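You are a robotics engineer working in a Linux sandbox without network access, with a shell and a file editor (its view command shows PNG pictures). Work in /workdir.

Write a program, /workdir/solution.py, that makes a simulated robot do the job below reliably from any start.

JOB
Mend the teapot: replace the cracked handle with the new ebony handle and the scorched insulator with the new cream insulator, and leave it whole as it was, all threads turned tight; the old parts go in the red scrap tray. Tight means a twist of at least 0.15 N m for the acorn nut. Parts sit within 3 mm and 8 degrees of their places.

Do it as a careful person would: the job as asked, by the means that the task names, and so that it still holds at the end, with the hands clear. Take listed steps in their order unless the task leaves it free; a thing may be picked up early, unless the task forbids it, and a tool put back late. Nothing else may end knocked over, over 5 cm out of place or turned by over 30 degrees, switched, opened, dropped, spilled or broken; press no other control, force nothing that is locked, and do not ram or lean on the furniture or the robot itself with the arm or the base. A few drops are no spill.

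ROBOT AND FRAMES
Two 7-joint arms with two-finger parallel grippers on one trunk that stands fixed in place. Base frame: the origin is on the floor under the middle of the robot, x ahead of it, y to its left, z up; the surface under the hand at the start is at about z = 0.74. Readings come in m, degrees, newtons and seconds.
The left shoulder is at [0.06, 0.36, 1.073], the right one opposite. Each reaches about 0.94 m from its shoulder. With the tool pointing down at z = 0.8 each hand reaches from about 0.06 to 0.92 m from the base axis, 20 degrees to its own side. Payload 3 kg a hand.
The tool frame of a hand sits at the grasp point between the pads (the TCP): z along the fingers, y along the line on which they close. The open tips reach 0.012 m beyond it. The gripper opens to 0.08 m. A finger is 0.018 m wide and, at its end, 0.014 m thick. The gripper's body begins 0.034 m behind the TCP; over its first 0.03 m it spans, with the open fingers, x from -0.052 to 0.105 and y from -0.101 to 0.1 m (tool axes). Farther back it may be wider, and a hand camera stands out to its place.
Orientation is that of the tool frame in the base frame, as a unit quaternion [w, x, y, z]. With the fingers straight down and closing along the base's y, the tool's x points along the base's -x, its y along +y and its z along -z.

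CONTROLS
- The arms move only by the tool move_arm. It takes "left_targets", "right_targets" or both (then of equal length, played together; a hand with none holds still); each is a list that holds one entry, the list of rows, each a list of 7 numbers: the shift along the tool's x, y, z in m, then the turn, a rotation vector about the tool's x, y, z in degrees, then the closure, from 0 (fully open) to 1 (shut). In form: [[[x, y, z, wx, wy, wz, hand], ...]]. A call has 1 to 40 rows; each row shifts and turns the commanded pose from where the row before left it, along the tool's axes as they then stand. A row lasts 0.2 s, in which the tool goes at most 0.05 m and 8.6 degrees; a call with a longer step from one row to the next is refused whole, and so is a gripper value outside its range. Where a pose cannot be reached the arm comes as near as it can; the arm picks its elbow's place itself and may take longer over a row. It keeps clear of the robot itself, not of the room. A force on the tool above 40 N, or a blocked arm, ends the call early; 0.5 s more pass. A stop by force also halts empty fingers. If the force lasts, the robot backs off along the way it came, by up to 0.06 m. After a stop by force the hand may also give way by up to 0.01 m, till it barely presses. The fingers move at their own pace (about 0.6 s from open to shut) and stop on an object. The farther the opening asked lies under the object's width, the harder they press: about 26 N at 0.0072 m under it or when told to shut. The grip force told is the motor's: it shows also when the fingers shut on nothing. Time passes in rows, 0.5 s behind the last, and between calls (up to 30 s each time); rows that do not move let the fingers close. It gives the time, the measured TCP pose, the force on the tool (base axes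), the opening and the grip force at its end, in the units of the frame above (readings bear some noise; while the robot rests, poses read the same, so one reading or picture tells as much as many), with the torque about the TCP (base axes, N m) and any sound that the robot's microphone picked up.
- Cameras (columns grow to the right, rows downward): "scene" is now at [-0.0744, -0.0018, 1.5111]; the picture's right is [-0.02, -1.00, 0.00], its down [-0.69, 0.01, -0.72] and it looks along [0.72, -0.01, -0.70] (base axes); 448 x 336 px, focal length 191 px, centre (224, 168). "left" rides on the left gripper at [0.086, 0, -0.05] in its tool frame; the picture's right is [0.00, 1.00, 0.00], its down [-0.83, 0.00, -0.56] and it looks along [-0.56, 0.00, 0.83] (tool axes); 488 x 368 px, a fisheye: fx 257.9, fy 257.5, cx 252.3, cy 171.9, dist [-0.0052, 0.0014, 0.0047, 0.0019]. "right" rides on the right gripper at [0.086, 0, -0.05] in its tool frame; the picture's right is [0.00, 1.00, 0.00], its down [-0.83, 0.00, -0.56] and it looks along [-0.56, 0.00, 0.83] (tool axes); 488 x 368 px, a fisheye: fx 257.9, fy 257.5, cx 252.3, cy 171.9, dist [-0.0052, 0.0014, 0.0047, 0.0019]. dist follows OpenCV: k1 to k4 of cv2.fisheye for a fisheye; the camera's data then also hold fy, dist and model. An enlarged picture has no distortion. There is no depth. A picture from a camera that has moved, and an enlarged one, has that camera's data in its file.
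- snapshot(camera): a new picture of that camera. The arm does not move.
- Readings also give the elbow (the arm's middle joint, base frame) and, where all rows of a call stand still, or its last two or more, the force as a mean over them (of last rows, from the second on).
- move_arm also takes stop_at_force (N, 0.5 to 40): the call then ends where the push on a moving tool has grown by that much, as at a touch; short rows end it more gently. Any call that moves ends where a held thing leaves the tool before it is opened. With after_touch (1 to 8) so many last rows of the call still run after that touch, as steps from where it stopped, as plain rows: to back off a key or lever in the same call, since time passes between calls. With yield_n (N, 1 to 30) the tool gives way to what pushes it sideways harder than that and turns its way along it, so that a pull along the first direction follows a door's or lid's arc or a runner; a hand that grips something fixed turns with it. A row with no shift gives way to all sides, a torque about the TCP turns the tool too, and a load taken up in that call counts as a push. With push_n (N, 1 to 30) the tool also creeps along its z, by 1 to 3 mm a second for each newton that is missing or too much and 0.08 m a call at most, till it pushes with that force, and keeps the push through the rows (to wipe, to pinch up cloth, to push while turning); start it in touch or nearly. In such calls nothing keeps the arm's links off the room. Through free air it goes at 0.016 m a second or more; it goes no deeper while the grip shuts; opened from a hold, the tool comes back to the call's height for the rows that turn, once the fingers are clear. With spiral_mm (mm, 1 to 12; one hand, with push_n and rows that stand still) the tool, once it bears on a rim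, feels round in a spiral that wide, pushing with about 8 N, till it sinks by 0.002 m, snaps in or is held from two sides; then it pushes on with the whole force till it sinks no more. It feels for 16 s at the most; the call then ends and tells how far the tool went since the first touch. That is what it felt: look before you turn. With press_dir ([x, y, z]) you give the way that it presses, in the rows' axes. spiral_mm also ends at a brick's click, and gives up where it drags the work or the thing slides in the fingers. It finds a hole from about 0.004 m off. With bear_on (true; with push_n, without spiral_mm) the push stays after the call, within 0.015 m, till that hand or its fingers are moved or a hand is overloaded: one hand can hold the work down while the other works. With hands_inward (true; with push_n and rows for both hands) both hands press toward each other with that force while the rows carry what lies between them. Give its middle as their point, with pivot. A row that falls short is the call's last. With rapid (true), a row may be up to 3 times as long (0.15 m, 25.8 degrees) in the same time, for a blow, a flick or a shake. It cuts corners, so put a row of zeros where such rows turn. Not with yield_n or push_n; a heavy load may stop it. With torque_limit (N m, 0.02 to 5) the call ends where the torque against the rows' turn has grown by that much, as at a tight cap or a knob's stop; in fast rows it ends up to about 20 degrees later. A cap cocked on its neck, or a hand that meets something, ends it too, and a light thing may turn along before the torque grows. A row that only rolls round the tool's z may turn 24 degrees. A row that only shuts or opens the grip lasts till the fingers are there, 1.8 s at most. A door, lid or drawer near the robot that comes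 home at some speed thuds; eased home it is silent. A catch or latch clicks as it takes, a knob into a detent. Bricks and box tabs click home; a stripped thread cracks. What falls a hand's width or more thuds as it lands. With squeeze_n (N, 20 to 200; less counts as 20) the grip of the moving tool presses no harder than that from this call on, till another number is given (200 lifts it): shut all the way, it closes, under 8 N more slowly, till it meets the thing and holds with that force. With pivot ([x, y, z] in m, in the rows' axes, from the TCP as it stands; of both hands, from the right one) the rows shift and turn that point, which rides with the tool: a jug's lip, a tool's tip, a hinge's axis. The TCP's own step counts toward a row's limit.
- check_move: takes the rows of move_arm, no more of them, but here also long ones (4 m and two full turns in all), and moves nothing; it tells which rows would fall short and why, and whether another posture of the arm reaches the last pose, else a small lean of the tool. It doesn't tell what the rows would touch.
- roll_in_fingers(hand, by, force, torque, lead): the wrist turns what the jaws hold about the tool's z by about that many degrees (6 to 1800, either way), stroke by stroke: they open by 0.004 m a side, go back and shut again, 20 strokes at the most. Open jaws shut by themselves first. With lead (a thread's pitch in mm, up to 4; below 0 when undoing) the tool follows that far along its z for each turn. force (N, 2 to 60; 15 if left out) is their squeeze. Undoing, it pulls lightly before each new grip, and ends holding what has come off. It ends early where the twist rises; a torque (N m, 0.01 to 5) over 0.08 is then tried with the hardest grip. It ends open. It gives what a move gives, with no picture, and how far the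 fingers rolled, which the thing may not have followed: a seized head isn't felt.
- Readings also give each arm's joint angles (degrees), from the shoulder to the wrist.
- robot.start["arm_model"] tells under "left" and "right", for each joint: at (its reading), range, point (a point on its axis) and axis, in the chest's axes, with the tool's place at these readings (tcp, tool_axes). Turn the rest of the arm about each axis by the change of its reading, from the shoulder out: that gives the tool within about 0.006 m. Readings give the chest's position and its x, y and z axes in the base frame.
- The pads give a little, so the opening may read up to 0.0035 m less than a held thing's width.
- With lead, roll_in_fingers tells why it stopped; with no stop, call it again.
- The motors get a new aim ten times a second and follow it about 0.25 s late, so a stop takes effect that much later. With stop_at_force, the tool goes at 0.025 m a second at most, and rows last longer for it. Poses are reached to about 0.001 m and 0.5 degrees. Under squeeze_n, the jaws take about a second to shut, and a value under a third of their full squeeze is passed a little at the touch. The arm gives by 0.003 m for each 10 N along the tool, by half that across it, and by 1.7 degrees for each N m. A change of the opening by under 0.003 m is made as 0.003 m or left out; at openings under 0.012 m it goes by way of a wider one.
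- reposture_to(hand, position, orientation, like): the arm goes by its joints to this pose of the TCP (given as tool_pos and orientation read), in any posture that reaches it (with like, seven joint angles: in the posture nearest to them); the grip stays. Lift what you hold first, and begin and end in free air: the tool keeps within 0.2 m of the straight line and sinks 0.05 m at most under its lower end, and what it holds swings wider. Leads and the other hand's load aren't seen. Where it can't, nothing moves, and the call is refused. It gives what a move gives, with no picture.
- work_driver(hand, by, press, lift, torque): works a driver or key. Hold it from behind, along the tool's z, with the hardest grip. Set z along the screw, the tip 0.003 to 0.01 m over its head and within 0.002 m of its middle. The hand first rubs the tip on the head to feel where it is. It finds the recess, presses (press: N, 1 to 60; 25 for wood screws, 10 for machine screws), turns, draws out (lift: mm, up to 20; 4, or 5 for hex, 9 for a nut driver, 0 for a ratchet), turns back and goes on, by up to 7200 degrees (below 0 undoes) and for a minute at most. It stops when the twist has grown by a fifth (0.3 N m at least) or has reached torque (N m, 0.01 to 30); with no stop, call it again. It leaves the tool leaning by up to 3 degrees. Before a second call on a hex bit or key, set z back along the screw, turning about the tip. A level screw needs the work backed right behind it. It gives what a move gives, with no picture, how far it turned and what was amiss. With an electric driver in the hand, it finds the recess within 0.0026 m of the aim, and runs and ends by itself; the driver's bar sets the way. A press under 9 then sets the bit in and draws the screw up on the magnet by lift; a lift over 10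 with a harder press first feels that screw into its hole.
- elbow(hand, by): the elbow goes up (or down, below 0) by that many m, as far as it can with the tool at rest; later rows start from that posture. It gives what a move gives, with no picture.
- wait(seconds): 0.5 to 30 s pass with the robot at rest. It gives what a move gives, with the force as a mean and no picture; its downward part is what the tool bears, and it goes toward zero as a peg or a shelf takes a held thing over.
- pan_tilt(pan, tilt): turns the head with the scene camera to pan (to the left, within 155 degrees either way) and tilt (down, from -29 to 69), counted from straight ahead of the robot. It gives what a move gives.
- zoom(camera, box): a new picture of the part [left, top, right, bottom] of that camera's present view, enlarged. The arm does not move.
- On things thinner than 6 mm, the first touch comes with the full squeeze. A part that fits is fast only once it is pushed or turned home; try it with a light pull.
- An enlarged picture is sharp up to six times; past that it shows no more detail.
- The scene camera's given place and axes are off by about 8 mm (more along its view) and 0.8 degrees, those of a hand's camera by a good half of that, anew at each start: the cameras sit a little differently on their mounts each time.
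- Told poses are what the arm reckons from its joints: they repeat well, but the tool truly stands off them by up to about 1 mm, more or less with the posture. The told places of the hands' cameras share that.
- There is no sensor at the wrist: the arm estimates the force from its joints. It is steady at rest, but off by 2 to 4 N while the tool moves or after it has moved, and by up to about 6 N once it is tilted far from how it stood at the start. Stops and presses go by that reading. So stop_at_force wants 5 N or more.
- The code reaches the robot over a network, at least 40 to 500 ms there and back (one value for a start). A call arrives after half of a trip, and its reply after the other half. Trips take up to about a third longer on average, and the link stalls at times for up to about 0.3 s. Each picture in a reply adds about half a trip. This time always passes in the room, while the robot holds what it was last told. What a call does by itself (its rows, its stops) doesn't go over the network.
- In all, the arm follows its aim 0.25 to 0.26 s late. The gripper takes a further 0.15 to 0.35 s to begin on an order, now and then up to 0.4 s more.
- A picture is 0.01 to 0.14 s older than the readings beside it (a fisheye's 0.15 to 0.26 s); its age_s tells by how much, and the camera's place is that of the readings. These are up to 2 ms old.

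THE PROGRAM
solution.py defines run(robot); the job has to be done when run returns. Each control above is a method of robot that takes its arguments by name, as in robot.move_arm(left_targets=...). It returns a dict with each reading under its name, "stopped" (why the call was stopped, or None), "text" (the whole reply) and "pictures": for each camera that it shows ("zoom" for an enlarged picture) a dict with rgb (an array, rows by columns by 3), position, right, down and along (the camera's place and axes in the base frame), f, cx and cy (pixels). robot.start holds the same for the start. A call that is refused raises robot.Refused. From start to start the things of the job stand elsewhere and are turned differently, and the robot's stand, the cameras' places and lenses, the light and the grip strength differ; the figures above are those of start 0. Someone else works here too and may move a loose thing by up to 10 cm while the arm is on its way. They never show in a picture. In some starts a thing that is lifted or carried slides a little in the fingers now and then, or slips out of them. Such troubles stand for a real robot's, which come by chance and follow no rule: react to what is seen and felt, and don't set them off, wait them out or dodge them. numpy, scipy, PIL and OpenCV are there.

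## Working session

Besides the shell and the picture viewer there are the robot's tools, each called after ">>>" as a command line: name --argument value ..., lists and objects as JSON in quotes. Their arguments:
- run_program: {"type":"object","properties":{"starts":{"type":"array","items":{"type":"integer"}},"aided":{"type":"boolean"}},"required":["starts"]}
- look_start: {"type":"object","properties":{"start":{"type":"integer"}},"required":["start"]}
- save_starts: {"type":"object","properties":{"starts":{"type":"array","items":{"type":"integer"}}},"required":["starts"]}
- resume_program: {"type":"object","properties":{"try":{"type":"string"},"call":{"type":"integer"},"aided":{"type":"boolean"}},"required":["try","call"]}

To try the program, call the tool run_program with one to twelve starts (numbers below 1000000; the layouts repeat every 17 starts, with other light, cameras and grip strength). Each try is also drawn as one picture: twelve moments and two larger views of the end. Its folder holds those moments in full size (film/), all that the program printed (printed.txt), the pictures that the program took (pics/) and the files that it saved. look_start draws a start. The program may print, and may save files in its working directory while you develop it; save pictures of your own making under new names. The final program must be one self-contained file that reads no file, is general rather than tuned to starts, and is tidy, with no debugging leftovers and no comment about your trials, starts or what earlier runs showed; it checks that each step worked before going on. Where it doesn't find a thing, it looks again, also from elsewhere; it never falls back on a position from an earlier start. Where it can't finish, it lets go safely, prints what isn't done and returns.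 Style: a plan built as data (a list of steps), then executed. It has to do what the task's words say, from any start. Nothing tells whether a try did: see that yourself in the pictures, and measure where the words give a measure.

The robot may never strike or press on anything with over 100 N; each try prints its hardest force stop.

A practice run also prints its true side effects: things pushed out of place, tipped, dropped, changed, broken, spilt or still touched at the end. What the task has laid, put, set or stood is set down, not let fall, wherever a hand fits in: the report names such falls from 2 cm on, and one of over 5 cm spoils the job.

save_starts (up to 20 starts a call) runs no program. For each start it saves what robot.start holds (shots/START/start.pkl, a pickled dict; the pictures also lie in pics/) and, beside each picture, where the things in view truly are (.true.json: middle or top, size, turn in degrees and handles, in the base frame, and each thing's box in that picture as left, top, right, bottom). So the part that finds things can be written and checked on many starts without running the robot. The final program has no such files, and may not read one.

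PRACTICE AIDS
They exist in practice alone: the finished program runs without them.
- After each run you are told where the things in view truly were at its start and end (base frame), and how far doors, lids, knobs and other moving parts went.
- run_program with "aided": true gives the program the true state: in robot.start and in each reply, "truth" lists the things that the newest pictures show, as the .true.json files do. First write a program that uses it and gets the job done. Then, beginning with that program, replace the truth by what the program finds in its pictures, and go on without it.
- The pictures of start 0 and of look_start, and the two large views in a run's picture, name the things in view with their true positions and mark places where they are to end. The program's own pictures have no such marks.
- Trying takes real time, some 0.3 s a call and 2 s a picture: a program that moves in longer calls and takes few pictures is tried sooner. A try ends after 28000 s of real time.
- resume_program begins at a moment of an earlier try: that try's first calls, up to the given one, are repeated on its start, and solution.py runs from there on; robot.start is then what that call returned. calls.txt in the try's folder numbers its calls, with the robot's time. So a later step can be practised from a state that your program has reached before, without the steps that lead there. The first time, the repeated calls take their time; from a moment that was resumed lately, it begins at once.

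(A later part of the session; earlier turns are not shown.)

```bash
cd /workdir && cat src/45_handling.py
```

```text
# ---------------------------------------------------------------- taking, carrying and putting down

OVER_BENCH = BENCH + 0.055
POT_WEIGHT = 8.0
BESIDE_HOLE = (0, 0.006, 0)
PECKS = sorted(block(np.arange(-4, 5) * 0.0009, np.arange(-2, 3) * 0.0009, [0]), key=lambda p: np.hypot(p[0], 1.6 * p[1]))[:21]


class Handling(Workbench):
    def peril(self, route):
        """How apt a round thing that fell on this route would be to roll off the bench; the teapot throws it outward."""
        points = np.vstack([np.linspace(a.p, b.p, int(np.linalg.norm(b.p - a.p) / 0.004) + 1) for a, b in zip(route, route[1:])])
        out = (points - self.pot.pose.p) * [1, 1, 0]
        thrown = np.linalg.norm(out, axis=1) < 0.08
        room = np.maximum(0, self.inland(points + 0.25 * unit(out) * thrown[:, None]))
        run = 0.04 + 0.45 * (points[:, 2] - BENCH) + 0.08 * thrown
        return np.sum(0.02 + np.exp(-(room / run) ** 2))

    def route(self, arm, goal):
        """A way for the load that keeps close over the bench, and climbs or descends on the safest side of the teapot."""
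        first, last = arm.pose.at_least(OVER_BENCH), goal.at_least(OVER_BENCH)
        low, high = sorted((first, last), key=lambda pose: pose.p[2])
        stairs = [Pose(high.p + (low.p - high.p) * min(1, 0.22 / max(flat(low.p - high.p), 1e-6)), high.R)]
        if not arm.load.kind.period:
            stairs += [Pose.upright(high.p + far * heading(way), swing) @ Pose(ORIGIN, high.R)
                       for swing in (0, -50, 50) for far in (0.1, 0.125, 0.15, 0.18) for way in range(0, 360, 15)]
        overhead = [first, first.at_least(OVER_POT), last.at_least(OVER_POT), last]
        routes = [[first, *(Pose(at_height(stair.p, end.p[2]), stair.R) for end in (first, last)), last] for stair in stairs]
        nuts = [part.perch(KNOB_BULK) for part in self.things.values() if part.fitted and part.kind is NUT]
        tall = np.vstack([self.pot.pose(np.vstack([POT_BULK[POT_BULK[:, 2] < STUD_TOP], *nuts])), self.obstacles(self.pot)])
        tall = tall[tall[:, 2] > BENCH + 0.03]

        def passable(poses):
            return all(map(arm.reaches, poses)) and all(arm.clearance(pose, tall) > 0.015 for pose in poses)

        return next(route for route in sorted([*routes, overhead], key=self.peril)
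                    if route is overhead or passable(route[1:3]) and passable(arm.path(route, SLOW)[2:-2]))

    def carry(self, arm, goal):
        arm.other.park()
        arm.go(*self.route(arm, goal), pace=GENTLE)
        arm.arrive(goal)

    @staticmethod
    def grasp(arm, thing, pose, tool):
        """Comes down round the thing, which is at `pose`, and shuts the fingers on it."""
        arm.closure = 0.45
        arm.go(tool.raised(0.018), pace=SLOW)
        if arm.go(tool, pace=0.005, stop_at_force=10) and arm.pose.p[2] > tool.p[2] + 0.002:
            raise Trouble(f"the fingers met something on their way to the {thing.name}")
        arm.shut(thing.kind.width, 0.009 * bool(thing.tilt))
        arm.held = Pose(arm.pose.inverse()(pose.p) * [1, 0, 1], tool.R.T @ pose.R)

    def take(self, thing, grip):
        """Lifts a thing from the bench, after a last look from close by."""
        arm, pose, kind = grip.arm, grip.pose, thing.kind
        self.failed.append(grip.tool)
        arm.closure = 0.45
        arm.travel(grip.tool.raised(0.045))
        if not thing.tilt:
            view = arm.look(pose.p + 0.01 * UP, 0.09 if kind.period else 0.035)
            pose, share = settle([view], kind.shape, pose, [0.005, 0.005, 0, 0, 0, 0.05 * bool(kind.period)])
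            if not view.shows(kind, pose) or kind.period and share < 0.5:
                raise Trouble(f"the {thing.name} is no longer where it was seen")
        thing.fallen = True
        self.grasp(arm, thing, pose, pose @ grip.pose.inverse() @ grip.tool)
        arm.load, thing.fallen, self.failed = thing, bool(thing.tilt), []
        if cdist((arm.pose @ arm.held)(thing.bulk), self.pot.pose(POT_BULK)).min() < 0.016:
            self.draw_clear(arm)
        arm.go(arm.pose.raised(0.02), pace=SLOW)

    def draw_clear(self, arm):
        """Draws the load out from under the teapot's belly or spout, just over the bench and by the roomiest way."""
        start, obstacles = arm.pose.raised(0.004), self.obstacles()
        ways = [[Pose(start.p + far * heading(way), start.R) for far in np.linspace(0, 0.05, 6)] for way in range(0, 360, 20)]
        arm.go(*max(ways, key=lambda way: sum(min(0.02, arm.clearance(pose, obstacles)) * arm.reaches(pose) for pose in way)))

    def room_to_tip(self, thing, grip):
        obstacles = self.obstacles(thing)
        return cdist(thing.pose(thing.bulk), obstacles).min() > 0.018 and grip.arm.clearance(grip.tool, obstacles) > 0.015

    @staticmethod
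    def tip_over(grip):
        """Rolls a handle from its narrow side on to its face, one fingertip bearing on its edge and drawing it along."""
        arm, tool = grip.arm, grip.tool
        way = tool.R[:, 1] * np.sign(tool.R[:, 1] @ (BENCH_GRID.mean((0, 1)) - tool.p))
        arm.closure = 0.45
        arm.travel(Pose(tool.p - 0.018 * way + 0.03 * UP, tool.R))
        arm.lower(arm.pose.raised(-0.012))
        stroke = np.array([(0, -2.5), (1, -2.5), (15, -5), (30, 0), (30, 20)]) / 1000
        arm.go(*(Pose(arm.pose.p + ahead * way + rise * UP, tool.R) for ahead, rise in stroke), pace=0.004)

    def make_ready(self, thing, arms):
        """Sees to it that a thing stands upright where one of the arms can take it squarely; gives that grip."""
        for _ in range(7):
            self.find(thing)
            grip = not thing.tilt and self.best_grip(thing, arms) or self.best_grip(thing, self.arms.values())
            if not grip:
                self.move_pot(self.work_place([thing]))
            elif grip.square and grip.arm in arms:
                return grip
            elif thing.kind.period and thing.tilt and self.room_to_tip(thing, grip):
                self.tip_over(grip)
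            else:
                self.take(thing, grip)
                self.lay_aside(grip.arm, thing.pose.p, grip.arm if grip.arm in arms else grip.arm.other)
        raise Trouble(f"the {thing.name} cannot be got at")

    def pick(self, thing, arms):
        """Takes a thing from the bench, unless a hand has it already; gives the arm that holds it."""
        if not any(arm.load is thing for arm in arms):
            self.take(thing, self.make_ready(thing, arms))
        return next(arm for arm in arms if arm.load is thing)

    def set_down(self, arm, tool):
        """Lowers the load till it bears, the hand going to the pose `tool`, and lets go of it."""
        thing = arm.load
        self.carry(arm, tool.raised(0.014))
        for _ in range(3):
            if arm.lower(tool) < 0.002:
                break
        else:
            thing.fallen = True
        middle = (arm.pose @ arm.held)(thing.kind.shape[0].points.mean(0))
        thing.pose = Pose.upright(self.ground(middle), arm.angles(tool)[0])
        arm.open(thing.kind.width + 0.012)
        arm.go(arm.pose.raised(0.04), pace=SLOW)

    def lay_aside(self, arm, near=None, taker=None):
        near = self.pot.pose.p + 0.19 * heading(100 * arm.sign) if near is None else near
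        self.set_down(arm, self.free_place(arm, near, taker or arm))

    def grasp_on_pot(self, arm, thing, deeper=0.0):
        """Shuts the fingers on a part that sits on the teapot."""
        self.sight_seat(arm, thing.seat)
        point, hand = self.pot.pose(thing.perch.p), Pose.tool((thing.kind.grip_height - deeper) * UP, 0)
        tool = self.facing(arm, point, self.pot.pose.yaw if thing.kind.period else self.across(), hand)
        arm.go(tool.at_least(OVER_POT))
        try:
            self.grasp(arm, thing, tool @ hand.inverse(), tool)
        finally:
            if arm.opening < EMPTY:
                thing.lose(point)

    def watch_pot(self, arm, thing):
        """Measures the teapot, which may have swivelled about the part in the fingers; tells whether it is still there."""
        stud = Pose(at_height(thing.seat.p, 0))
        view = arm.look(self.pot.pose(at_height(thing.seat.p / 3, 0.12)), 0.08)
        view.blockers += placed(thing.kind.shape, arm.pose @ arm.held)
        shape = placed(self.kind_of(self.pot, thing).shape, stud.inverse())
        pose, share = settle([view], shape, self.pot.pose @ stud, [0.001, 0.001, 0.002, 0, 0, 0.28])
        if share > 0.45:
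            self.pot.pose = pose @ stud.inverse()
        return share > 0.45

    @staticmethod
    def comes_free(arm):
        """Lifts a gripped part a little and feels whether the teapot's weight hangs on it; if so, lets it down again."""
        start = arm.pose
        for lift in (0.007, 0.011):
            arm.go(start.raised(lift), pace=CREEP, still=1)
            if arm.weight < POT_WEIGHT / 2:
                return True
        arm.go(start, pace=CREEP)
        return False

    @staticmethod
    def lift_off(arm, thing):
        """Draws a gripped part up off its studs."""
        thing.fitted, arm.load = False, thing
        arm.go(arm.pose.at_least(BENCH + STUD_TOP + 0.03), pace=0.005)

    @staticmethod
    def check_load(arm):
        """Measures how the load lies between the fingers; the farther it seems to have slid sideways, the more proof is asked."""
        thing, expected = arm.load, arm.pose @ arm.held
        view = arm.look(expected.p + 0.008 * UP, 0.09 if thing.kind.period else 0.028, at_load=True)
        blur, wobble = (0.0017, 0) if thing.kind is NUT else (0.001, 0.15)
        fits = [settle([view], thing.kind.shape, expected, [sideways, 0.0005, 0.008, 0, wobble, 0.01 * bool(thing.kind.period)])
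                for sideways in (0.0005, 0.002, 0.008)]
        pose, proof = max(((pose, share - 30 * flat(pose.p - expected.p)) for pose, share in fits), key=lambda fit: fit[1])
        slide, tilt = expected.inverse()(pose.p), np.degrees(np.arccos(min(1, pose.R[:, 2] @ expected.R[:, 2])))
        if proof > 0.55 and (flat(slide) > blur or abs(slide[2]) > 0.002 or tilt > 1.5):
            arm.held = arm.pose.inverse() @ pose
        if proof < 0.38 or tilt > 15:
            raise Trouble(f"the {thing.name} has slid in the fingers")

    def put_on(self, arm, seat):
        """Lowers the load over its studs on to the seat, feeling round if it lands on top of them.

        A nut sinks so little before its thread catches that the top of the stud is felt first.
        """
        thing, entry = arm.load, STUD_TOP - seat.p[2]

        def seated():
            yaw = self.pot.pose.yaw if thing.kind.period else self.across()
            return self.facing(arm, self.pot.pose(seat.p), yaw, arm.held.inverse())

        def peck(shift):
            aim = Pose(Pose.upright(tool.p, arm.angles(tool)[0])(shift), tool.R)
            arm.go(aim.raised(entry + 0.0025), pace=SLOW, still=1)
            left = arm.lower(aim)
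            if left < -0.001 and not self.watch_pot(arm, thing):
                self.miss_pot(arm)
            return left

        def caught():
            return thing.kind is NUT and not self.comes_free(arm)

        swings = (95, 40) if thing.kind.period else (55, 0)
        self.sight_pot(arm, seated().at_least(OVER_POT), swings, lambda goal: self.carry(arm, goal))
        self.check_load(arm)
        tool = seated()
        arm.go(tool.raised(entry + 0.012))
        if thing.kind is NUT:
            entry = peck(BESIDE_HOLE)
        if not (caught() or any(peck(shift) < entry - 0.0018 or caught() for shift in PECKS)):
            raise Trouble(f"the {thing.name} does not go on")
        for force in (10, 18, 28):
            if arm.pose.p[2] > tool.p[2] + 0.0015 and thing.kind is not NUT:
                arm.lower(Pose(at_height(arm.pose.p, tool.p[2]), tool.R), force)
        thing.fitted, arm.load = True, None

    def move_pot(self, place):
        """Stands the teapot at the place: lifted just clear of the bench if its handle is fast, else slid."""
        if flat(place.p - self.pot.pose.p) < 0.012 and abs(wrap(place.yaw - self.pot.pose.yaw)) < 8:
            return
        arm = min(self.arms.values(), key=lambda each: max(flat(p - each.shoulder) for p in (place.p, self.pot.pose.p)))
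        fitted = [part for part in self.things.values() if part.fitted]
        handle = next((part for part in fitted if part.kind.period), None)
        fast = sum(part.kind is NUT and part.turns < 1 for part in fitted) == 2
        self.grasp_on_pot(arm, handle or self.things["sound insulator"], 0.0045)
        hand = arm.pose.inverse() @ self.pot.pose
        tool = Pose(at_height(place.p, self.pot.pose.p[2]), place.R) @ hand.inverse()
        try:
            if fast:
                arm.go(arm.pose.raised(0.007), tool.raised(0.007), pace=SLOW)
            arm.go(tool.raised(-0.002 * fast), pace=CREEP if fast else 0.004)
        finally:
            carried = arm.pose @ hand
            self.pot.pose = Pose.upright(at_height(carried.p, BENCH), carried.yaw)
        arm.open(0.045)
        arm.go(arm.pose.raised(0.06), pace=SLOW)
        self.find(self.pot, [arm])
        if handle and flat(place.p - self.pot.pose.p) > 0.02:
            raise Trouble("the teapot has not come along")
```

```bash
cd /workdir && cat src/48_job.py src/50_plan.py
```

```text
# ---------------------------------------------------------------- the steps

THREAD_TURNS = 6.0
FREE_TURNS = 6.38
TIGHT = 0.15
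PLACES_IN_TRAY = {"cracked handle": (0, -0.015, 0), "scorched insulator": (-0.03, 0.026, 0)}


class Job(Handling):
    def spin(self, arm, nut, turns):
        """Turns the nut in the fingers, stroke by stroke, until it is undone by `turns`; on a tight nut they slip."""
        while abs(turns - nut.turns) > 0.01:
            way = np.sign(turns - nut.turns)
            axis = self.pot.pose(nut.seat.p) + (NUT.grip_height + max(nut.turns, 0) * PITCH) * UP
            stroke = min(abs(turns - nut.turns) * 360, 2 * WRIST_PLAY)
            arm.open(0.034)
            arm.roll(arm.angles(arm.pose)[0] - arm.easy_yaw(axis) + way * min(stroke - 36, WRIST_PLAY))
            if np.linalg.norm(arm.pose.p - axis) > 0.0008:
                arm.go(Pose(axis, arm.pose.R))
            arm.shut(NUT.width)
            arm.held = Pose.tool(NUT.grip_height * UP, 0).inverse()
            before = arm.angles(arm.pose)[0]
            arm.roll(-way * stroke, PITCH)
            nut.turns += (arm.angles(arm.pose)[0] - before) / 360

    @contextmanager
    def steadied(self, arm, nut):
        """Meanwhile this arm holds the end of the handle that is away from the nut."""
        if not self.watch_pot(arm.other, nut):
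            raise Trouble("the teapot has shifted")
        end = self.pot.pose([-np.sign(nut.seat.p[0]) * 0.064, 0, HANDLE_SEAT + 0.006])
        tool = Pose.tool(end, bearing(self.pot.pose.p - end), 60)
        near, far = tool @ Pose(-0.06 * UP), tool @ Pose(-0.16 * UP)
        arm.closure = 0.4
        arm.go(far, near)
        if arm.go(tool, pace=0.005, stop_at_force=12):
            raise Trouble("the fingers met something on their way to the handle's end")
        arm.shut(0.022)
        yield
        arm.open(0.045)
        arm.go(near, far, arm.rest)

    @staticmethod
    def resistance(arm):
        """Turns on in small steps; gives the twist if the nut stands so firm that its flutes force the pads apart."""
        arm.open(0.034)
        arm.roll(-70)
        arm.roll(4)
        arm.shut(NUT.width)
        readings = [(arm.opening, arm.twist)]
        for _ in range(12):
            arm.roll(4.5)
            readings.append((arm.opening, arm.twist))
        openings, twists = np.array(readings).T
        forced = (openings - np.minimum.accumulate(openings)).max() > 0.00045
        return np.sort(twists)[-3:].mean() - twists[0] if forced else 0.0

    def survey(self):
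        self.panorama = self.overview()
        self.spot(self.pot, self.panorama, BENCH_GRID)

    def calibrate(self, side):
        """Learns how the hand's camera sits, by turning the hand over the teapot."""
        arm = self.arms[side]
        views, shape = [self.find(self.pot, [arm])], self.kind_of(self.pot).shape
        for swing in (45, -45, -135):
            over = arm.within_reach(self.pot.pose.p, BENCH + 0.215)
            arm.go(Pose.tool(over, arm.outward(over) + swing * arm.sign), still=2)
            views.append(arm.look(self.pot.pose(0.13 * UP), 0.1))
        seeds = [settle([view], shape, self.pot.pose, [0.016, 0.016, 0.012, 0, 0, 0.06])[0] for view in views]
        pose, share = refine(views, shape, self.pot.pose, [0.01, 0.01, 0, 0.002, 0.002, 0.1],
                             [0.004, 0.004, 0.008, 0.007, 0.007, 0.007], seeds)
        if share < 0.55:
            arm.mount = Mount()
            raise Trouble("the views of the teapot do not agree")
        self.pot.pose = Pose.upright(at_height(pose(0.15 * UP), BENCH), pose.yaw)
        arm.mount.doubt, self.portraits = 0.001, views
        self.map_bench(views)

    def examine(self):
        """Settles which way the spout points, which insulator is scorched and which nut is on which side."""
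        def spout(pose):
            return sum(Outline(view, self.kind_of(self.pot).shape, pose, 3).nearest_edges()[1].mean() for view in self.portraits)

        def scorch(seat):
            points = (self.pot.pose @ seat)(turned([(10, 1), (10, 4)]) / 1000)[None]
            return sum(sample(view.red, view.pixels(points)).clip(0.3, 0.6).sum() for view in self.portraits)

        things = self.things
        self.home = self.pot.pose = max((self.pot.pose, self.pot.pose @ Pose.upright(ORIGIN, 180)), key=spout)
        for names, merit in ((("sound insulator", "scorched insulator"), scorch),
                             (("right nut", "left nut"), lambda seat: self.pot.pose(seat.p)[1])):
            for name, seat in zip(names, sorted((things[name].seat for name in names), key=merit)):
                things[name].seat = seat
        things["ebony handle"].seat, things["new insulator"].seat = things["cracked handle"].seat, things["scorched insulator"].seat

    def chart(self):
        """Learns how the head's camera sits from where it shows the teapot, and takes stock of the bench."""
        seen = spot(self.panorama, self.kind_of(self.pot), patch(self.home.p, 0.2, 0.2))
        if seen:
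            rays = unit(self.panorama[0].camera.inverse()([seen(0.1 * UP), self.home(0.1 * UP)]))
            self.head.error = self.head.error @ Pose(ORIGIN, turn(np.cross(*rays)))
        self.map_bench(self.panorama)
        for name in ("scrap tray", "leaflet", "ebony handle", "new insulator"):
            self.spot(self.things[name], self.panorama, BENCH_GRID)

    def locate(self, name):
        self.find(self.things[name])

    def fence_off(self):
        """Notes where something else stands on the bench, so that it is never taken for a lost part."""
        covered = (cv2.medianBlur(self.bare.astype(np.uint8), 5) == 0) & (self.inland(BENCH_GRID) > 0.03)
        apart = KDTree(self.obstacles()[:, :2]).query(BENCH_GRID[..., :2], distance_upper_bound=0.1)[0] > 0.07
        self.clutter = covered & apart & (BENCH_GRID[..., 0] < 0.95)

    def bring_pot(self):
        self.move_pot(self.work_place([part for part in self.standing() if part.seat and not self.in_tray(part.pose.p)]))

    def keep_pot_handy(self):
        if self.stretch(self.pot.pose) > REACH + 0.012 or abs(self.across()) > 14:
            self.bring_pot()

    def return_pot(self):
        """Stands the teapot where it stood, unless something has come in the way."""
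        if self.elbow_room(self.pot)(np.linspace(self.pot.pose.p, self.home.p, 25)).min() > 0.072:
            self.move_pot(self.home)

    def take_off_nut(self, side):
        arm, nut = self.arms[side], self.things[f"{side} nut"]
        if not nut.fitted:
            self.make_ready(nut, [arm])
            return
        self.keep_pot_handy()
        self.grasp_on_pot(arm, nut)
        if nut.turns < 0.7:
            with self.steadied(arm.other, nut):
                self.spin(arm, nut, 0.8)
        self.spin(arm, nut, max(nut.turns, FREE_TURNS - 0.5))
        self.spin(arm, nut, max(nut.turns, FREE_TURNS))
        self.watch_pot(arm, nut)
        for _ in range(10):
            if self.comes_free(arm):
                self.lift_off(arm, nut)
                self.lay_aside(arm)
                return
            self.spin(arm, nut, nut.turns + 0.07)
        raise Trouble(f"the {nut.name} does not come off")

    def is_scrapped(self, thing):
        """Looks whether the whole of a part lies within the tray's rim."""
        self.find(thing)
        return self.in_tray(thing.pose(thing.kind.shape[0].points), 0.009)

    def scrap(self, name):
        thing, arm = self.things[name], self.nearest(self.tray.pose.p)
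        self.find(self.tray, [arm])
        if thing.fitted:
            self.keep_pot_handy()
            self.grasp_on_pot(arm, thing)
            if not self.comes_free(arm):
                raise Trouble(f"the {name} does not come off")
            self.lift_off(arm, thing)
        self.pick(thing, [arm])
        tray = Pose.upright(self.tray.pose.p, 90 + wrap(self.tray.pose.yaw - 90, 180))
        point = tray(PLACES_IN_TRAY[name])
        yaw = arm.angles(self.facing(arm, point, tray.yaw + (0 if thing.kind.period else 90), Pose.tool(ORIGIN, 0)))[0]
        tool = self.landing(arm, point, yaw)
        self.carry(arm, tool.at_least(OVER_BENCH + 0.02))
        if settle([arm.look(tray.p, 0.12)], TRAY.shape, tray, [0.005, 0.005, 0.001, 0, 0, 0.04])[1] < 0.4:
            raise Trouble("the tray is no longer where it was seen")
        self.set_down(arm, tool)
        if not self.is_scrapped(thing):
            raise Trouble(f"the {name} is not in the tray")

    def check_scrap(self):
        self.find(self.tray)
        for name in PLACES_IN_TRAY:
            if not self.is_scrapped(self.things[name]):
                self.scrap(name)
        self.return_pot()

    def fit(self, name):
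        thing = self.things[name]
        if not thing.fitted:
            self.keep_pot_handy()
            arm = self.pick(thing, self.arms.values())
            self.put_on(arm, thing.seat)
            arm.open(thing.kind.width + 0.014)
            arm.go(arm.pose.raised(0.045), pace=SLOW)
        gap = self.gap_under(min(self.arms.values(), key=lambda each: flat(each.pose.p - self.pot.pose.p)), thing)
        if gap is None:
            thing.lose(self.pot.pose(thing.seat.p))
            raise Trouble(f"the {name} is not on the teapot")
        if gap > 0.0025:
            raise Trouble(f"the {name} stands {gap * 1000:.0f} mm over its seat")

    def start_nut(self, arm, nut):
        """Sets the nut on its stud and turns it about its own axis, as far as the wrist goes, before letting go."""
        nut.turns = THREAD_TURNS
        self.put_on(self.pick(nut, [arm]), nut.perch)
        axis, room = Pose((arm.pose @ arm.held).p), arm.angles(arm.pose)[0] - arm.easy_yaw(arm.pose.p) + WRIST_PLAY
        arm.go(*(axis @ Pose.upright(-angle / 360 * PITCH * UP, -angle) @ axis.inverse() @ arm.pose
                 for angle in np.linspace(0, room, int(room / 7.5) + 2)))
        nut.turns -= room / 360
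        arm.open(0.034)
        arm.go(Pose.tool(at_height(self.pot.pose(nut.seat.p), arm.pose.p[2]), arm.angles(arm.pose)[0]), pace=CREEP)

    def put_on_nut(self, side):
        arm, nut = self.arms[side], self.things[f"{side} nut"]
        self.keep_pot_handy()
        if nut.fitted:
            self.grasp_on_pot(arm, nut)
        else:
            self.start_nut(arm, nut)
        self.spin(arm, nut, min(nut.turns, 0.7))
        with self.steadied(arm.other, nut):
            for _ in range(4):
                self.spin(arm, nut, min(-0.9, nut.turns - 0.5))
                twist = self.resistance(arm)
                if twist >= TIGHT:
                    break
            nut.turns = 0
            arm.open(0.04)
        arm.go(arm.pose.raised(0.03), pace=SLOW)
        if (self.gap_under(arm, nut) or 0) > 0.002 or twist < TIGHT:
            raise Trouble(f"the {nut.name} does not come tight")
        print(f"The {nut.name} holds against {twist:.2f} N m.")

    def finish(self):
        for arm in self.arms.values():
            arm.park()

    def let_go(self):
        """Lowers what a hand still holds till it bears on something, and opens the fingers."""
        for arm in self.arms.values():
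            if arm.load:
                arm.lower(Pose(at_height(arm.pose.p, BENCH), arm.pose.R))
                arm.open(0.04)

    def back_off(self):
        """Frees the hands from the work, lays down what they carry and sees whether a lost part is on its seat."""
        for arm in sorted(self.arms.values(), key=lambda each: -each.angles(each.pose)[1]):
            if not arm.load and arm.closure == 1.0:
                arm.open(0.04)
            if arm.angles(arm.pose)[1] > 45:
                arm.go(arm.pose @ Pose(-0.14 * UP), arm.rest)
            elif arm.wound_up and not arm.load:
                arm.park()
            elif arm.pose.p[2] < OVER_POT:
                arm.go(arm.pose.at_least(OVER_POT), pace=SLOW)
        for arm in self.arms.values():
            if arm.load:
                arm.load.fallen = True
                self.lay_aside(arm)
                self.glance_at_pot(arm)
        for part in self.missing():
            if self.gap_under(self.nearest(part.pose.p), part) is not None:
                part.fitted, part.fallen = True, False

# ---------------------------------------------------------------- the plan

PLAN = [
    ("look over the bench", Job.survey),
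    ("gauge the left camera", Job.calibrate, "left"),
    ("gauge the right camera", Job.calibrate, "right"),
    ("examine the teapot", Job.examine),
    ("chart the bench", Job.chart),
    ("find the scrap tray", Job.locate, "scrap tray"),
    ("find the new insulator", Job.locate, "new insulator"),
    ("find the ebony handle", Job.locate, "ebony handle"),
    ("note what else stands on the bench", Job.fence_off),
    ("stand the teapot where both hands can work", Job.bring_pot),
    ("take off the left nut", Job.take_off_nut, "left"),
    ("take off the right nut", Job.take_off_nut, "right"),
    ("lay the cracked handle in the tray", Job.scrap, "cracked handle"),
    ("lay the scorched insulator in the tray", Job.scrap, "scorched insulator"),
    ("fit the new insulator", Job.fit, "new insulator"),
    ("fit the ebony handle", Job.fit, "ebony handle"),
    ("turn the left nut on tight", Job.put_on_nut, "left"),
    ("turn the right nut on tight", Job.put_on_nut, "right"),
    ("stand the teapot back in its place", Job.return_pot),
    ("see that the old parts still lie in the tray", Job.check_scrap),
    ("clear the hands", Job.finish),
]
ATTEMPTS = 7


def attempt(job, title, action, *arguments):
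    """Does one step, backing off and beginning it again when it goes wrong."""
    for tried in range(ATTEMPTS):
        try:
            if tried:
                job.back_off()
            action(job, *arguments)
            return True
        except (Trouble, job.robot.Refused) as trouble:
            print(f"{title}: {trouble}")
    return False


def run(robot):
    job = Job(robot)
    for index, step in enumerate(PLAN):
        if not attempt(job, *step):
            for retreat in (job.back_off, job.let_go, job.finish):
                with suppress(Trouble, robot.Refused):
                    retreat()
            print("Not done: " + "; ".join(title for title, *_ in PLAN[index:]))
            return
    print("The teapot is mended.")
```

```bash
cd /workdir && cmp solution.py /tmp/solution_v12.py && echo same-as-v12 && ls && ls runs | tail -3
```

```text
same-as-v12
dev
pics
runs
shots
solution.py
src
start0
tab.py
054_start410
054_start411
056_start401
```

>>> run_program --starts '[500,501,502,503,504,505,506,507,508,509,510,511]'

```text
start 500: the program ran to its end; ended at 1057 s after 512 calls; force stops 0; side effects: none; picture: runs/057_start500/film.png
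truly, at the start (base frame, m): silver teapot middle [0.621, 0.145, 0.822], turned -99.0 degrees; cream insulator middle [0.565, 0.326, 0.745], turned 73.0 degrees; cream insulator middle [0.61, 0.077, 0.873], turned -99.0 degrees; ebony handle middle [0.453, 0.275, 0.748], turned 10.0 degrees; acorn nut middle [0.624, 0.163, 0.906], turned -99.0 degrees; acorn nut middle [0.61, 0.077, 0.906], turned -99.0 degrees; cracked handle middle [0.617, 0.12, 0.887], turned -99.0 degrees; scorched insulator middle [0.624, 0.163, 0.873], turned -99.0 degrees; pot scrap top [0.6, -0.14, 0.744], turned -93.0 degrees; red scrap tray middle [0.6, -0.14, 0.752], turned -93.0 degrees
truly, at the end (base frame, m): silver teapot middle [0.621, 0.145, 0.822], turned -100.0 degrees; cream insulator middle [0.625, 0.164, 0.873], turned 63.0 degrees; cream insulator middle [0.609, 0.077, 0.873], turned -97.0 degrees; ebony handle middle [0.617, 0.121, 0.887], turned -99.0 degrees; acorn nut middle [0.625, 0.164, 0.906], turned 109.0 degrees; acorn nut middle [0.609, 0.077, 0.906], turned -45.0 degrees; cracked handle middle [0.616, -0.141, 0.752], turned -93.0 degrees; scorched insulator middle [0.573, -0.17, 0.749], turned -91.0 degrees; pot scrap top [0.6, -0.14, 0.744], turned -93.0 degrees; drip pan middle [0.435, 0.72, 0.745], turned -90.0 degrees; candle cup middle [0.525, 0.73, 0.758], turned -90.0 degrees; gilt nozzle middle [0.61, 0.73, 0.751], turned -90.0 degrees; drip pan middle [0.435, 0.81, 0.745], turned -90.0 degrees; candle cup middle [0.525, 0.805, 0.758], turned -90.0 degrees
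fit the new insulator: the new insulator is no longer where it was seen
The left nut holds against 0.29 N m.
The right nut holds against 0.42 N m.
The teapot is mended.

start 501: the program ran to its end; ended at 981 s after 512 calls; force stops 0; side effects: none; picture: runs/057_start501/film.png
truly, at the start (base frame, m): silver teapot middle [0.651, 0.247, 0.822], turned -114.0 degrees; cream insulator middle [0.746, 0.417, 0.745], turned -7.0 degrees; cream insulator middle [0.622, 0.184, 0.873], turned -114.0 degrees; ebony handle middle [0.615, 0.523, 0.748], turned -116.0 degrees; acorn nut middle [0.659, 0.264, 0.906], turned -114.0 degrees; acorn nut middle [0.622, 0.184, 0.906], turned -114.0 degrees; cracked handle middle [0.641, 0.224, 0.887], turned -114.0 degrees; scorched insulator middle [0.659, 0.264, 0.873], turned -114.0 degrees; pot scrap top [0.7, -0.09, 0.744], turned -93.0 degrees; red scrap tray middle [0.7, -0.09, 0.752], turned -93.0 degrees
truly, at the end (base frame, m): silver teapot middle [0.652, 0.249, 0.822], turned -114.0 degrees; cream insulator middle [0.66, 0.266, 0.873], turned 46.0 degrees; cream insulator middle [0.623, 0.186, 0.873], turned -116.0 degrees; ebony handle middle [0.642, 0.226, 0.887], turned 65.0 degrees; acorn nut middle [0.66, 0.266, 0.906], turned 173.0 degrees; acorn nut middle [0.624, 0.186, 0.906], turned -42.0 degrees; cracked handle middle [0.716, -0.091, 0.752], turned -93.0 degrees; scorched insulator middle [0.673, -0.12, 0.749], turned -94.0 degrees; pot scrap top [0.7, -0.09, 0.744], turned -93.0 degrees; drip pan middle [0.535, 0.77, 0.745], turned -90.0 degrees
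fit the new insulator: the new insulator is no longer where it was seen
The left nut holds against 0.20 N m.
The right nut holds against 0.45 N m.
The teapot is mended.

start 502: the program ran to its end; ended at 1076 s after 523 calls; force stops 0; side effects: none; picture: runs/057_start502/film.png
truly, at the start (base frame, m): silver teapot middle [0.592, 0.084, 0.822], turned -50.0 degrees; cream insulator middle [0.442, 0.134, 0.745], turned -105.0 degrees; cream insulator middle [0.637, 0.032, 0.873], turned -50.0 degrees; ebony handle middle [0.581, 0.299, 0.748], turned 8.0 degrees; acorn nut middle [0.58, 0.099, 0.906], turned -50.0 degrees; acorn nut middle [0.637, 0.032, 0.906], turned -50.0 degrees; cracked handle middle [0.608, 0.065, 0.887], turned -50.0 degrees; scorched insulator middle [0.58, 0.099, 0.873], turned -50.0 degrees; pot scrap top [0.65, -0.19, 0.744], turned -93.0 degrees; red scrap tray middle [0.65, -0.19, 0.752], turned -93.0 degrees
truly, at the end (base frame, m): silver teapot middle [0.592, 0.085, 0.822], turned -49.0 degrees; cream insulator middle [0.581, 0.099, 0.873], turned -34.0 degrees; cream insulator middle [0.637, 0.033, 0.873], turned -50.0 degrees; ebony handle middle [0.609, 0.066, 0.887], turned -49.0 degrees; acorn nut middle [0.58, 0.099, 0.906], turned -150.0 degrees; acorn nut middle [0.638, 0.032, 0.906], turned -12.0 degrees; cracked handle middle [0.665, -0.19, 0.752], turned -93.0 degrees; scorched insulator middle [0.623, -0.219, 0.749], turned -93.0 degrees; pot scrap top [0.65, -0.19, 0.744], turned -93.0 degrees; drip pan middle [0.485, 0.67, 0.745], turned -90.0 degrees; candle cup middle [0.575, 0.68, 0.758], turned -90.0 degrees; drip pan middle [0.485, 0.76, 0.745], turned -90.0 degrees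; candle cup middle [0.575, 0.755, 0.758], turned -90.0 degrees
The left nut holds against 0.47 N m.
The right nut holds against 0.34 N m.
The teapot is mended.

start 503: the program ran to its end; ended at 865 s after 469 calls; force stops 0; side effects: none; picture: runs/057_start503/film.png
truly, at the start (base frame, m): silver teapot middle [0.578, 0.149, 0.822], turned -80.0 degrees; cream insulator middle [0.419, 0.256, 0.745], turned 172.0 degrees; ebony handle middle [0.687, 0.388, 0.748], turned 91.0 degrees; acorn nut middle [0.575, 0.167, 0.906], turned -80.0 degrees; acorn nut middle [0.591, 0.081, 0.906], turned -80.0 degrees; cracked handle middle [0.583, 0.124, 0.887], turned -80.0 degrees; pot scrap top [0.6, -0.09, 0.744], turned -93.0 degrees; red scrap tray middle [0.6, -0.09, 0.752], turned -93.0 degrees
truly, at the end (base frame, m): silver teapot middle [0.582, 0.151, 0.822], turned -82.0 degrees; cream insulator middle [0.58, 0.168, 0.873], turned 177.0 degrees; cream insulator middle [0.592, 0.082, 0.873], turned -82.0 degrees; ebony handle middle [0.586, 0.126, 0.887], turned -83.0 degrees; acorn nut middle [0.58, 0.169, 0.906], turned 114.0 degrees; acorn nut middle [0.591, 0.082, 0.906], turned 7.0 degrees; cracked handle middle [0.613, -0.092, 0.752], turned -93.0 degrees; scorched insulator middle [0.575, -0.116, 0.749], turned -92.0 degrees; pot scrap top [0.6, -0.09, 0.744], turned -93.0 degrees; drip pan middle [0.435, 0.77, 0.745], turned -90.0 degrees; candle cup middle [0.525, 0.78, 0.758], turned -90.0 degrees
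The left nut holds against 0.39 N m.
The right nut holds against 0.61 N m.
The teapot is mended.

start 504: the program ran to its end; ended at 916 s after 504 calls; force stops 0; side effects: none; picture: runs/057_start504/film.png
truly, at the start (base frame, m): silver teapot middle [0.619, 0.041, 0.822], turned -140.0 degrees; cream insulator middle [0.702, 0.304, 0.745], turned -20.0 degrees; cream insulator middle [0.566, -0.003, 0.873], turned -140.0 degrees; ebony handle middle [0.771, 0.219, 0.748], turned 87.0 degrees; acorn nut middle [0.634, 0.053, 0.906], turned -140.0 degrees; acorn nut middle [0.566, -0.003, 0.906], turned -140.0 degrees; cracked handle middle [0.6, 0.025, 0.887], turned -140.0 degrees; scorched insulator middle [0.634, 0.053, 0.873], turned -140.0 degrees; pot scrap top [0.7, -0.24, 0.744], turned -93.0 degrees; red scrap tray middle [0.7, -0.24, 0.752], turned -93.0 degrees
truly, at the end (base frame, m): silver teapot middle [0.619, 0.042, 0.822], turned -139.0 degrees; cream insulator middle [0.634, 0.053, 0.873], turned -65.0 degrees; cream insulator middle [0.568, -0.004, 0.873], turned -139.0 degrees; ebony handle middle [0.601, 0.025, 0.887], turned 40.0 degrees; acorn nut middle [0.633, 0.054, 0.906], turned 80.0 degrees; acorn nut middle [0.567, -0.004, 0.906], turned -49.0 degrees; cracked handle middle [0.716, -0.241, 0.752], turned -93.0 degrees; scorched insulator middle [0.673, -0.269, 0.749], turned -93.0 degrees; pot scrap top [0.7, -0.24, 0.744], turned -93.0 degrees; drip pan middle [0.535, 0.62, 0.745], turned -90.0 degrees; drip pan middle [0.535, 0.71, 0.745], turned -90.0 degrees; candle cup middle [0.625, 0.63, 0.758], turned -90.0 degrees; candle cup middle [0.625, 0.705, 0.758], turned -90.0 degrees
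The left nut holds against 0.60 N m.
The right nut holds against 0.66 N m.
The teapot is mended.

start 505: the program ran to its end; ended at 937 s after 511 calls; force stops 0; side effects: none; picture: runs/057_start505/film.png
truly, at the start (base frame, m): silver teapot middle [0.615, 0.131, 0.822], turned -81.0 degrees; cream insulator middle [0.438, 0.392, 0.745], turned -10.0 degrees; cream insulator middle [0.627, 0.062, 0.873], turned -81.0 degrees; ebony handle middle [0.594, 0.47, 0.748], turned -93.0 degrees; acorn nut middle [0.612, 0.149, 0.906], turned -81.0 degrees; acorn nut middle [0.627, 0.062, 0.906], turned -81.0 degrees; cracked handle middle [0.619, 0.106, 0.887], turned -81.0 degrees; scorched insulator middle [0.612, 0.149, 0.873], turned -81.0 degrees; pot scrap top [0.6, -0.14, 0.744], turned -93.0 degrees; red scrap tray middle [0.6, -0.14, 0.752], turned -93.0 degrees
truly, at the end (base frame, m): silver teapot middle [0.616, 0.129, 0.822], turned -80.0 degrees; cream insulator middle [0.612, 0.148, 0.873], turned -6.0 degrees; cream insulator middle [0.628, 0.061, 0.873], turned -81.0 degrees; ebony handle middle [0.619, 0.104, 0.887], turned 100.0 degrees; acorn nut middle [0.612, 0.148, 0.906], turned 159.0 degrees; acorn nut middle [0.627, 0.061, 0.906], turned 9.0 degrees; cracked handle middle [0.617, -0.139, 0.752], turned -92.0 degrees; scorched insulator middle [0.573, -0.168, 0.749], turned -93.0 degrees; pot scrap top [0.6, -0.14, 0.744], turned -93.0 degrees; drip pan middle [0.435, 0.72, 0.745], turned -90.0 degrees; candle cup middle [0.525, 0.73, 0.758], turned -90.0 degrees; gilt nozzle middle [0.61, 0.73, 0.751], turned -90.0 degrees; drip pan middle [0.435, 0.81, 0.745], turned -90.0 degrees; candle cup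 middle [0.525, 0.805, 0.758], turned -90.0 degrees
The left nut holds against 0.35 N m.
The right nut holds against 0.37 N m.
The teapot is mended.

start 506: the program ran to its end; ended at 1078 s after 524 calls; force stops 0; side effects: none; picture: runs/057_start506/film.png
truly, at the start (base frame, m): silver teapot middle [0.497, 0.067, 0.822], turned -54.0 degrees; cream insulator middle [0.645, 0.093, 0.745], turned 41.0 degrees; cream insulator middle [0.538, 0.011, 0.873], turned -54.0 degrees; ebony handle middle [0.449, 0.303, 0.748], turned 7.0 degrees; acorn nut middle [0.486, 0.082, 0.906], turned -54.0 degrees; acorn nut middle [0.538, 0.011, 0.906], turned -54.0 degrees; cracked handle middle [0.512, 0.046, 0.887], turned -54.0 degrees; scorched insulator middle [0.486, 0.082, 0.873], turned -54.0 degrees; pot scrap top [0.6, -0.24, 0.744], turned -93.0 degrees; red scrap tray middle [0.6, -0.24, 0.752], turned -93.0 degrees
truly, at the end (base frame, m): silver teapot middle [0.497, 0.066, 0.822], turned -54.0 degrees; cream insulator middle [0.486, 0.081, 0.873], turned 78.0 degrees; cream insulator middle [0.538, 0.011, 0.873], turned -54.0 degrees; ebony handle middle [0.511, 0.045, 0.887], turned -54.0 degrees; acorn nut middle [0.486, 0.081, 0.906], turned 147.0 degrees; acorn nut middle [0.538, 0.01, 0.906], turned 45.0 degrees; cracked handle middle [0.618, -0.239, 0.752], turned -93.0 degrees; scorched insulator middle [0.573, -0.269, 0.749], turned -91.0 degrees; pot scrap top [0.6, -0.24, 0.744], turned -93.0 degrees; drip pan middle [0.435, 0.62, 0.745], turned -90.0 degrees; candle cup middle [0.525, 0.63, 0.758], turned -90.0 degrees; drip pan middle [0.435, 0.71, 0.745], turned -90.0 degrees; candle cup middle [0.525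, 0.705, 0.758], turned -90.0 degrees; gilt nozzle middle [0.61, 0.63, 0.751], turned -90.0 degrees; gilt nozzle middle [0.61, 0.705, 0.751], turned -90.0 degrees; red candle middle [0.695, 0.65, 0.785], turned -90.0 degrees
fit the ebony handle: the ebony handle is no longer where it was seen
The left nut holds against 0.53 N m.
The right nut holds against 0.60 N m.
The teapot is mended.

start 507: the program ran to its end; ended at 1013 s after 508 calls; force stops 0; side effects: none; picture: runs/057_start507/film.png
truly, at the start (base frame, m): silver teapot middle [0.626, 0.176, 0.822], turned -87.0 degrees; cream insulator middle [0.463, 0.368, 0.745], turned 50.0 degrees; ebony handle middle [0.64, 0.308, 0.748], turned 177.0 degrees; acorn nut middle [0.625, 0.195, 0.906], turned -87.0 degrees; acorn nut middle [0.629, 0.107, 0.906], turned -87.0 degrees; cracked handle middle [0.627, 0.151, 0.887], turned -87.0 degrees; pot scrap top [0.6, -0.14, 0.744], turned -93.0 degrees; red scrap tray middle [0.6, -0.14, 0.752], turned -93.0 degrees
truly, at the end (base frame, m): silver teapot middle [0.626, 0.177, 0.822], turned -87.0 degrees; cream insulator middle [0.625, 0.195, 0.873], turned 51.0 degrees; cream insulator middle [0.63, 0.108, 0.873], turned -87.0 degrees; ebony handle middle [0.627, 0.152, 0.887], turned 93.0 degrees; acorn nut middle [0.624, 0.195, 0.906], turned -147.0 degrees; acorn nut middle [0.63, 0.108, 0.906], turned -19.0 degrees; cracked handle middle [0.615, -0.141, 0.752], turned -93.0 degrees; scorched insulator middle [0.573, -0.169, 0.749], turned -93.0 degrees; pot scrap top [0.6, -0.14, 0.744], turned -93.0 degrees; drip pan middle [0.435, 0.72, 0.745], turned -90.0 degrees; candle cup middle [0.525, 0.73, 0.758],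 turned -90.0 degrees; gilt nozzle middle [0.61, 0.73, 0.751], turned -90.0 degrees; drip pan middle [0.435, 0.81, 0.745], turned -90.0 degrees; candle cup middle [0.525, 0.805, 0.758], turned -90.0 degrees
The left nut holds against 0.23 N m.
The right nut holds against 0.45 N m.
The teapot is mended.

start 508: the program ran to its end; ended at 930 s after 516 calls; force stops 0; side effects: none; picture: runs/057_start508/film.png
truly, at the start (base frame, m): silver teapot middle [0.705, 0.151, 0.822], turned -121.0 degrees; cream insulator middle [0.81, -0.028, 0.745], turned -143.0 degrees; cream insulator middle [0.67, 0.092, 0.873], turned -121.0 degrees; ebony handle middle [0.854, 0.374, 0.748], turned 177.0 degrees; acorn nut middle [0.715, 0.167, 0.906], turned -121.0 degrees; acorn nut middle [0.67, 0.092, 0.906], turned -121.0 degrees; cracked handle middle [0.692, 0.13, 0.887], turned -121.0 degrees; scorched insulator middle [0.715, 0.167, 0.873], turned -121.0 degrees; pot scrap top [0.8, -0.24, 0.744], turned -93.0 degrees
truly, at the end (base frame, m): silver teapot middle [0.706, 0.151, 0.822], turned -121.0 degrees; cream insulator middle [0.671, 0.092, 0.873], turned -122.0 degrees; ebony handle middle [0.694, 0.13, 0.887], turned 59.0 degrees; acorn nut middle [0.716, 0.167, 0.906], turned -171.0 degrees; acorn nut middle [0.67, 0.092, 0.906], turned 91.0 degrees; cracked handle middle [0.818, -0.243, 0.752], turned -93.0 degrees; scorched insulator middle [0.774, -0.27, 0.749], turned -92.0 degrees; pot scrap top [0.8, -0.24, 0.744], turned -93.0 degrees; drip pan middle [0.635, 0.62, 0.745], turned -90.0 degrees
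The left nut holds against 0.19 N m.
The right nut holds against 0.43 N m.
The teapot is mended.

start 509: the program ran to its end; ended at 1056 s after 518 calls; force stops 0; side effects: none; picture: runs/057_start509/film.png
truly, at the start (base frame, m): silver teapot middle [0.679, 0.247, 0.822], turned -45.0 degrees; cream insulator middle [0.585, 0.017, 0.745], turned -91.0 degrees; cream insulator middle [0.729, 0.198, 0.873], turned -45.0 degrees; ebony handle middle [0.916, 0.439, 0.748], turned 33.0 degrees; acorn nut middle [0.666, 0.26, 0.906], turned -45.0 degrees; acorn nut middle [0.729, 0.198, 0.906], turned -45.0 degrees; cracked handle middle [0.697, 0.229, 0.887], turned -45.0 degrees; scorched insulator middle [0.666, 0.26, 0.873], turned -45.0 degrees; pot scrap top [0.7, -0.14, 0.744], turned -93.0 degrees; red scrap tray middle [0.7, -0.14, 0.752], turned -93.0 degrees
truly, at the end (base frame, m): silver teapot middle [0.681, 0.245, 0.822], turned -46.0 degrees; cream insulator middle [0.667, 0.258, 0.873], turned -141.0 degrees; cream insulator middle [0.729, 0.196, 0.873], turned -46.0 degrees; ebony handle middle [0.699, 0.227, 0.887], turned -45.0 degrees; acorn nut middle [0.668, 0.258, 0.906], turned -138.0 degrees; acorn nut middle [0.73, 0.195, 0.906], turned 31.0 degrees; cracked handle middle [0.716, -0.143, 0.752], turned -93.0 degrees; scorched insulator middle [0.672, -0.17, 0.749], turned -94.0 degrees; pot scrap top [0.7, -0.14, 0.744], turned -93.0 degrees; drip pan middle [0.535, 0.72, 0.745], turned -90.0 degrees; candle cup middle [0.625, 0.73, 0.758], turned -90.0 degrees
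The left nut holds against 0.38 N m.
The right nut holds against 0.35 N m.
The teapot is mended.

start 510: the program ran to its end; ended at 911 s after 508 calls; force stops 0; side effects: none; picture: runs/057_start510/film.png
truly, at the start (base frame, m): silver teapot middle [0.669, 0.107, 0.822], turned -142.0 degrees; cream insulator middle [0.845, 0.268, 0.745], turned 77.0 degrees; cream insulator middle [0.615, 0.064, 0.873], turned -142.0 degrees; ebony handle middle [0.802, 0.366, 0.748], turned 82.0 degrees; acorn nut middle [0.684, 0.118, 0.906], turned -142.0 degrees; acorn nut middle [0.615, 0.064, 0.906], turned -142.0 degrees; cracked handle middle [0.649, 0.091, 0.887], turned -142.0 degrees; scorched insulator middle [0.684, 0.118, 0.873], turned -142.0 degrees; pot scrap top [0.75, -0.14, 0.744], turned -93.0 degrees; red scrap tray middle [0.75, -0.14, 0.752], turned -93.0 degrees
truly, at the end (base frame, m): silver teapot middle [0.67, 0.108, 0.822], turned -142.0 degrees; cream insulator middle [0.685, 0.12, 0.873], turned 54.0 degrees; cream insulator middle [0.615, 0.065, 0.873], turned -143.0 degrees; ebony handle middle [0.65, 0.092, 0.887], turned -142.0 degrees; acorn nut middle [0.684, 0.119, 0.906], turned 148.0 degrees; acorn nut middle [0.615, 0.065, 0.906], turned -60.0 degrees; cracked handle middle [0.766, -0.142, 0.752], turned -93.0 degrees; scorched insulator middle [0.723, -0.169, 0.749], turned -94.0 degrees; pot scrap top [0.75, -0.14, 0.744], turned -93.0 degrees; drip pan middle [0.585, 0.72, 0.745], turned -90.0 degrees
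The left nut holds against 0.36 N m.
The right nut holds against 0.55 N m.
The teapot is mended.

start 511: the program ran to its end; ended at 1429 s after 624 calls; force stops 0; side effects: none; picture: runs/057_start511/film.png
truly, at the start (base frame, m): silver teapot middle [0.726, -0.056, 0.822], turned -95.0 degrees; cream insulator middle [0.517, 0.112, 0.745], turned 123.0 degrees; cream insulator middle [0.72, -0.125, 0.873], turned -95.0 degrees; ebony handle middle [0.615, 0.273, 0.748], turned 34.0 degrees; acorn nut middle [0.728, -0.037, 0.906], turned -95.0 degrees; acorn nut middle [0.72, -0.125, 0.906], turned -95.0 degrees; cracked handle middle [0.724, -0.081, 0.887], turned -95.0 degrees; scorched insulator middle [0.728, -0.037, 0.873], turned -95.0 degrees; pot scrap top [0.7, -0.29, 0.744], turned -93.0 degrees
truly, at the end (base frame, m): silver teapot middle [0.727, -0.055, 0.822], turned -96.0 degrees; cream insulator middle [0.729, -0.037, 0.873], turned -111.0 degrees; cream insulator middle [0.719, -0.123, 0.873], turned -95.0 degrees; ebony handle middle [0.724, -0.081, 0.887], turned -95.0 degrees; acorn nut middle [0.729, -0.037, 0.906], turned -154.0 degrees; acorn nut middle [0.719, -0.124, 0.906], turned 53.0 degrees; cracked handle middle [0.715, -0.291, 0.752], turned -93.0 degrees; scorched insulator middle [0.673, -0.319, 0.749], turned -106.0 degrees; pot scrap top [0.7, -0.29, 0.744], turned -93.0 degrees; drip pan middle [0.535, 0.57, 0.745], turned -90.0 degrees; drip pan middle [0.535, 0.66, 0.745], turned -90.0 degrees; candle cup middle [0.625, 0.58, 0.758], turned -90.0 degrees; candle cup middle [0.625, 0.655, 0.758], turned -90.0 degrees
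fit the new insulator: the new insulator has left the fingers
The left nut holds against 0.23 N m.
The right nut holds against 0.54 N m.
The teapot is mended.
```

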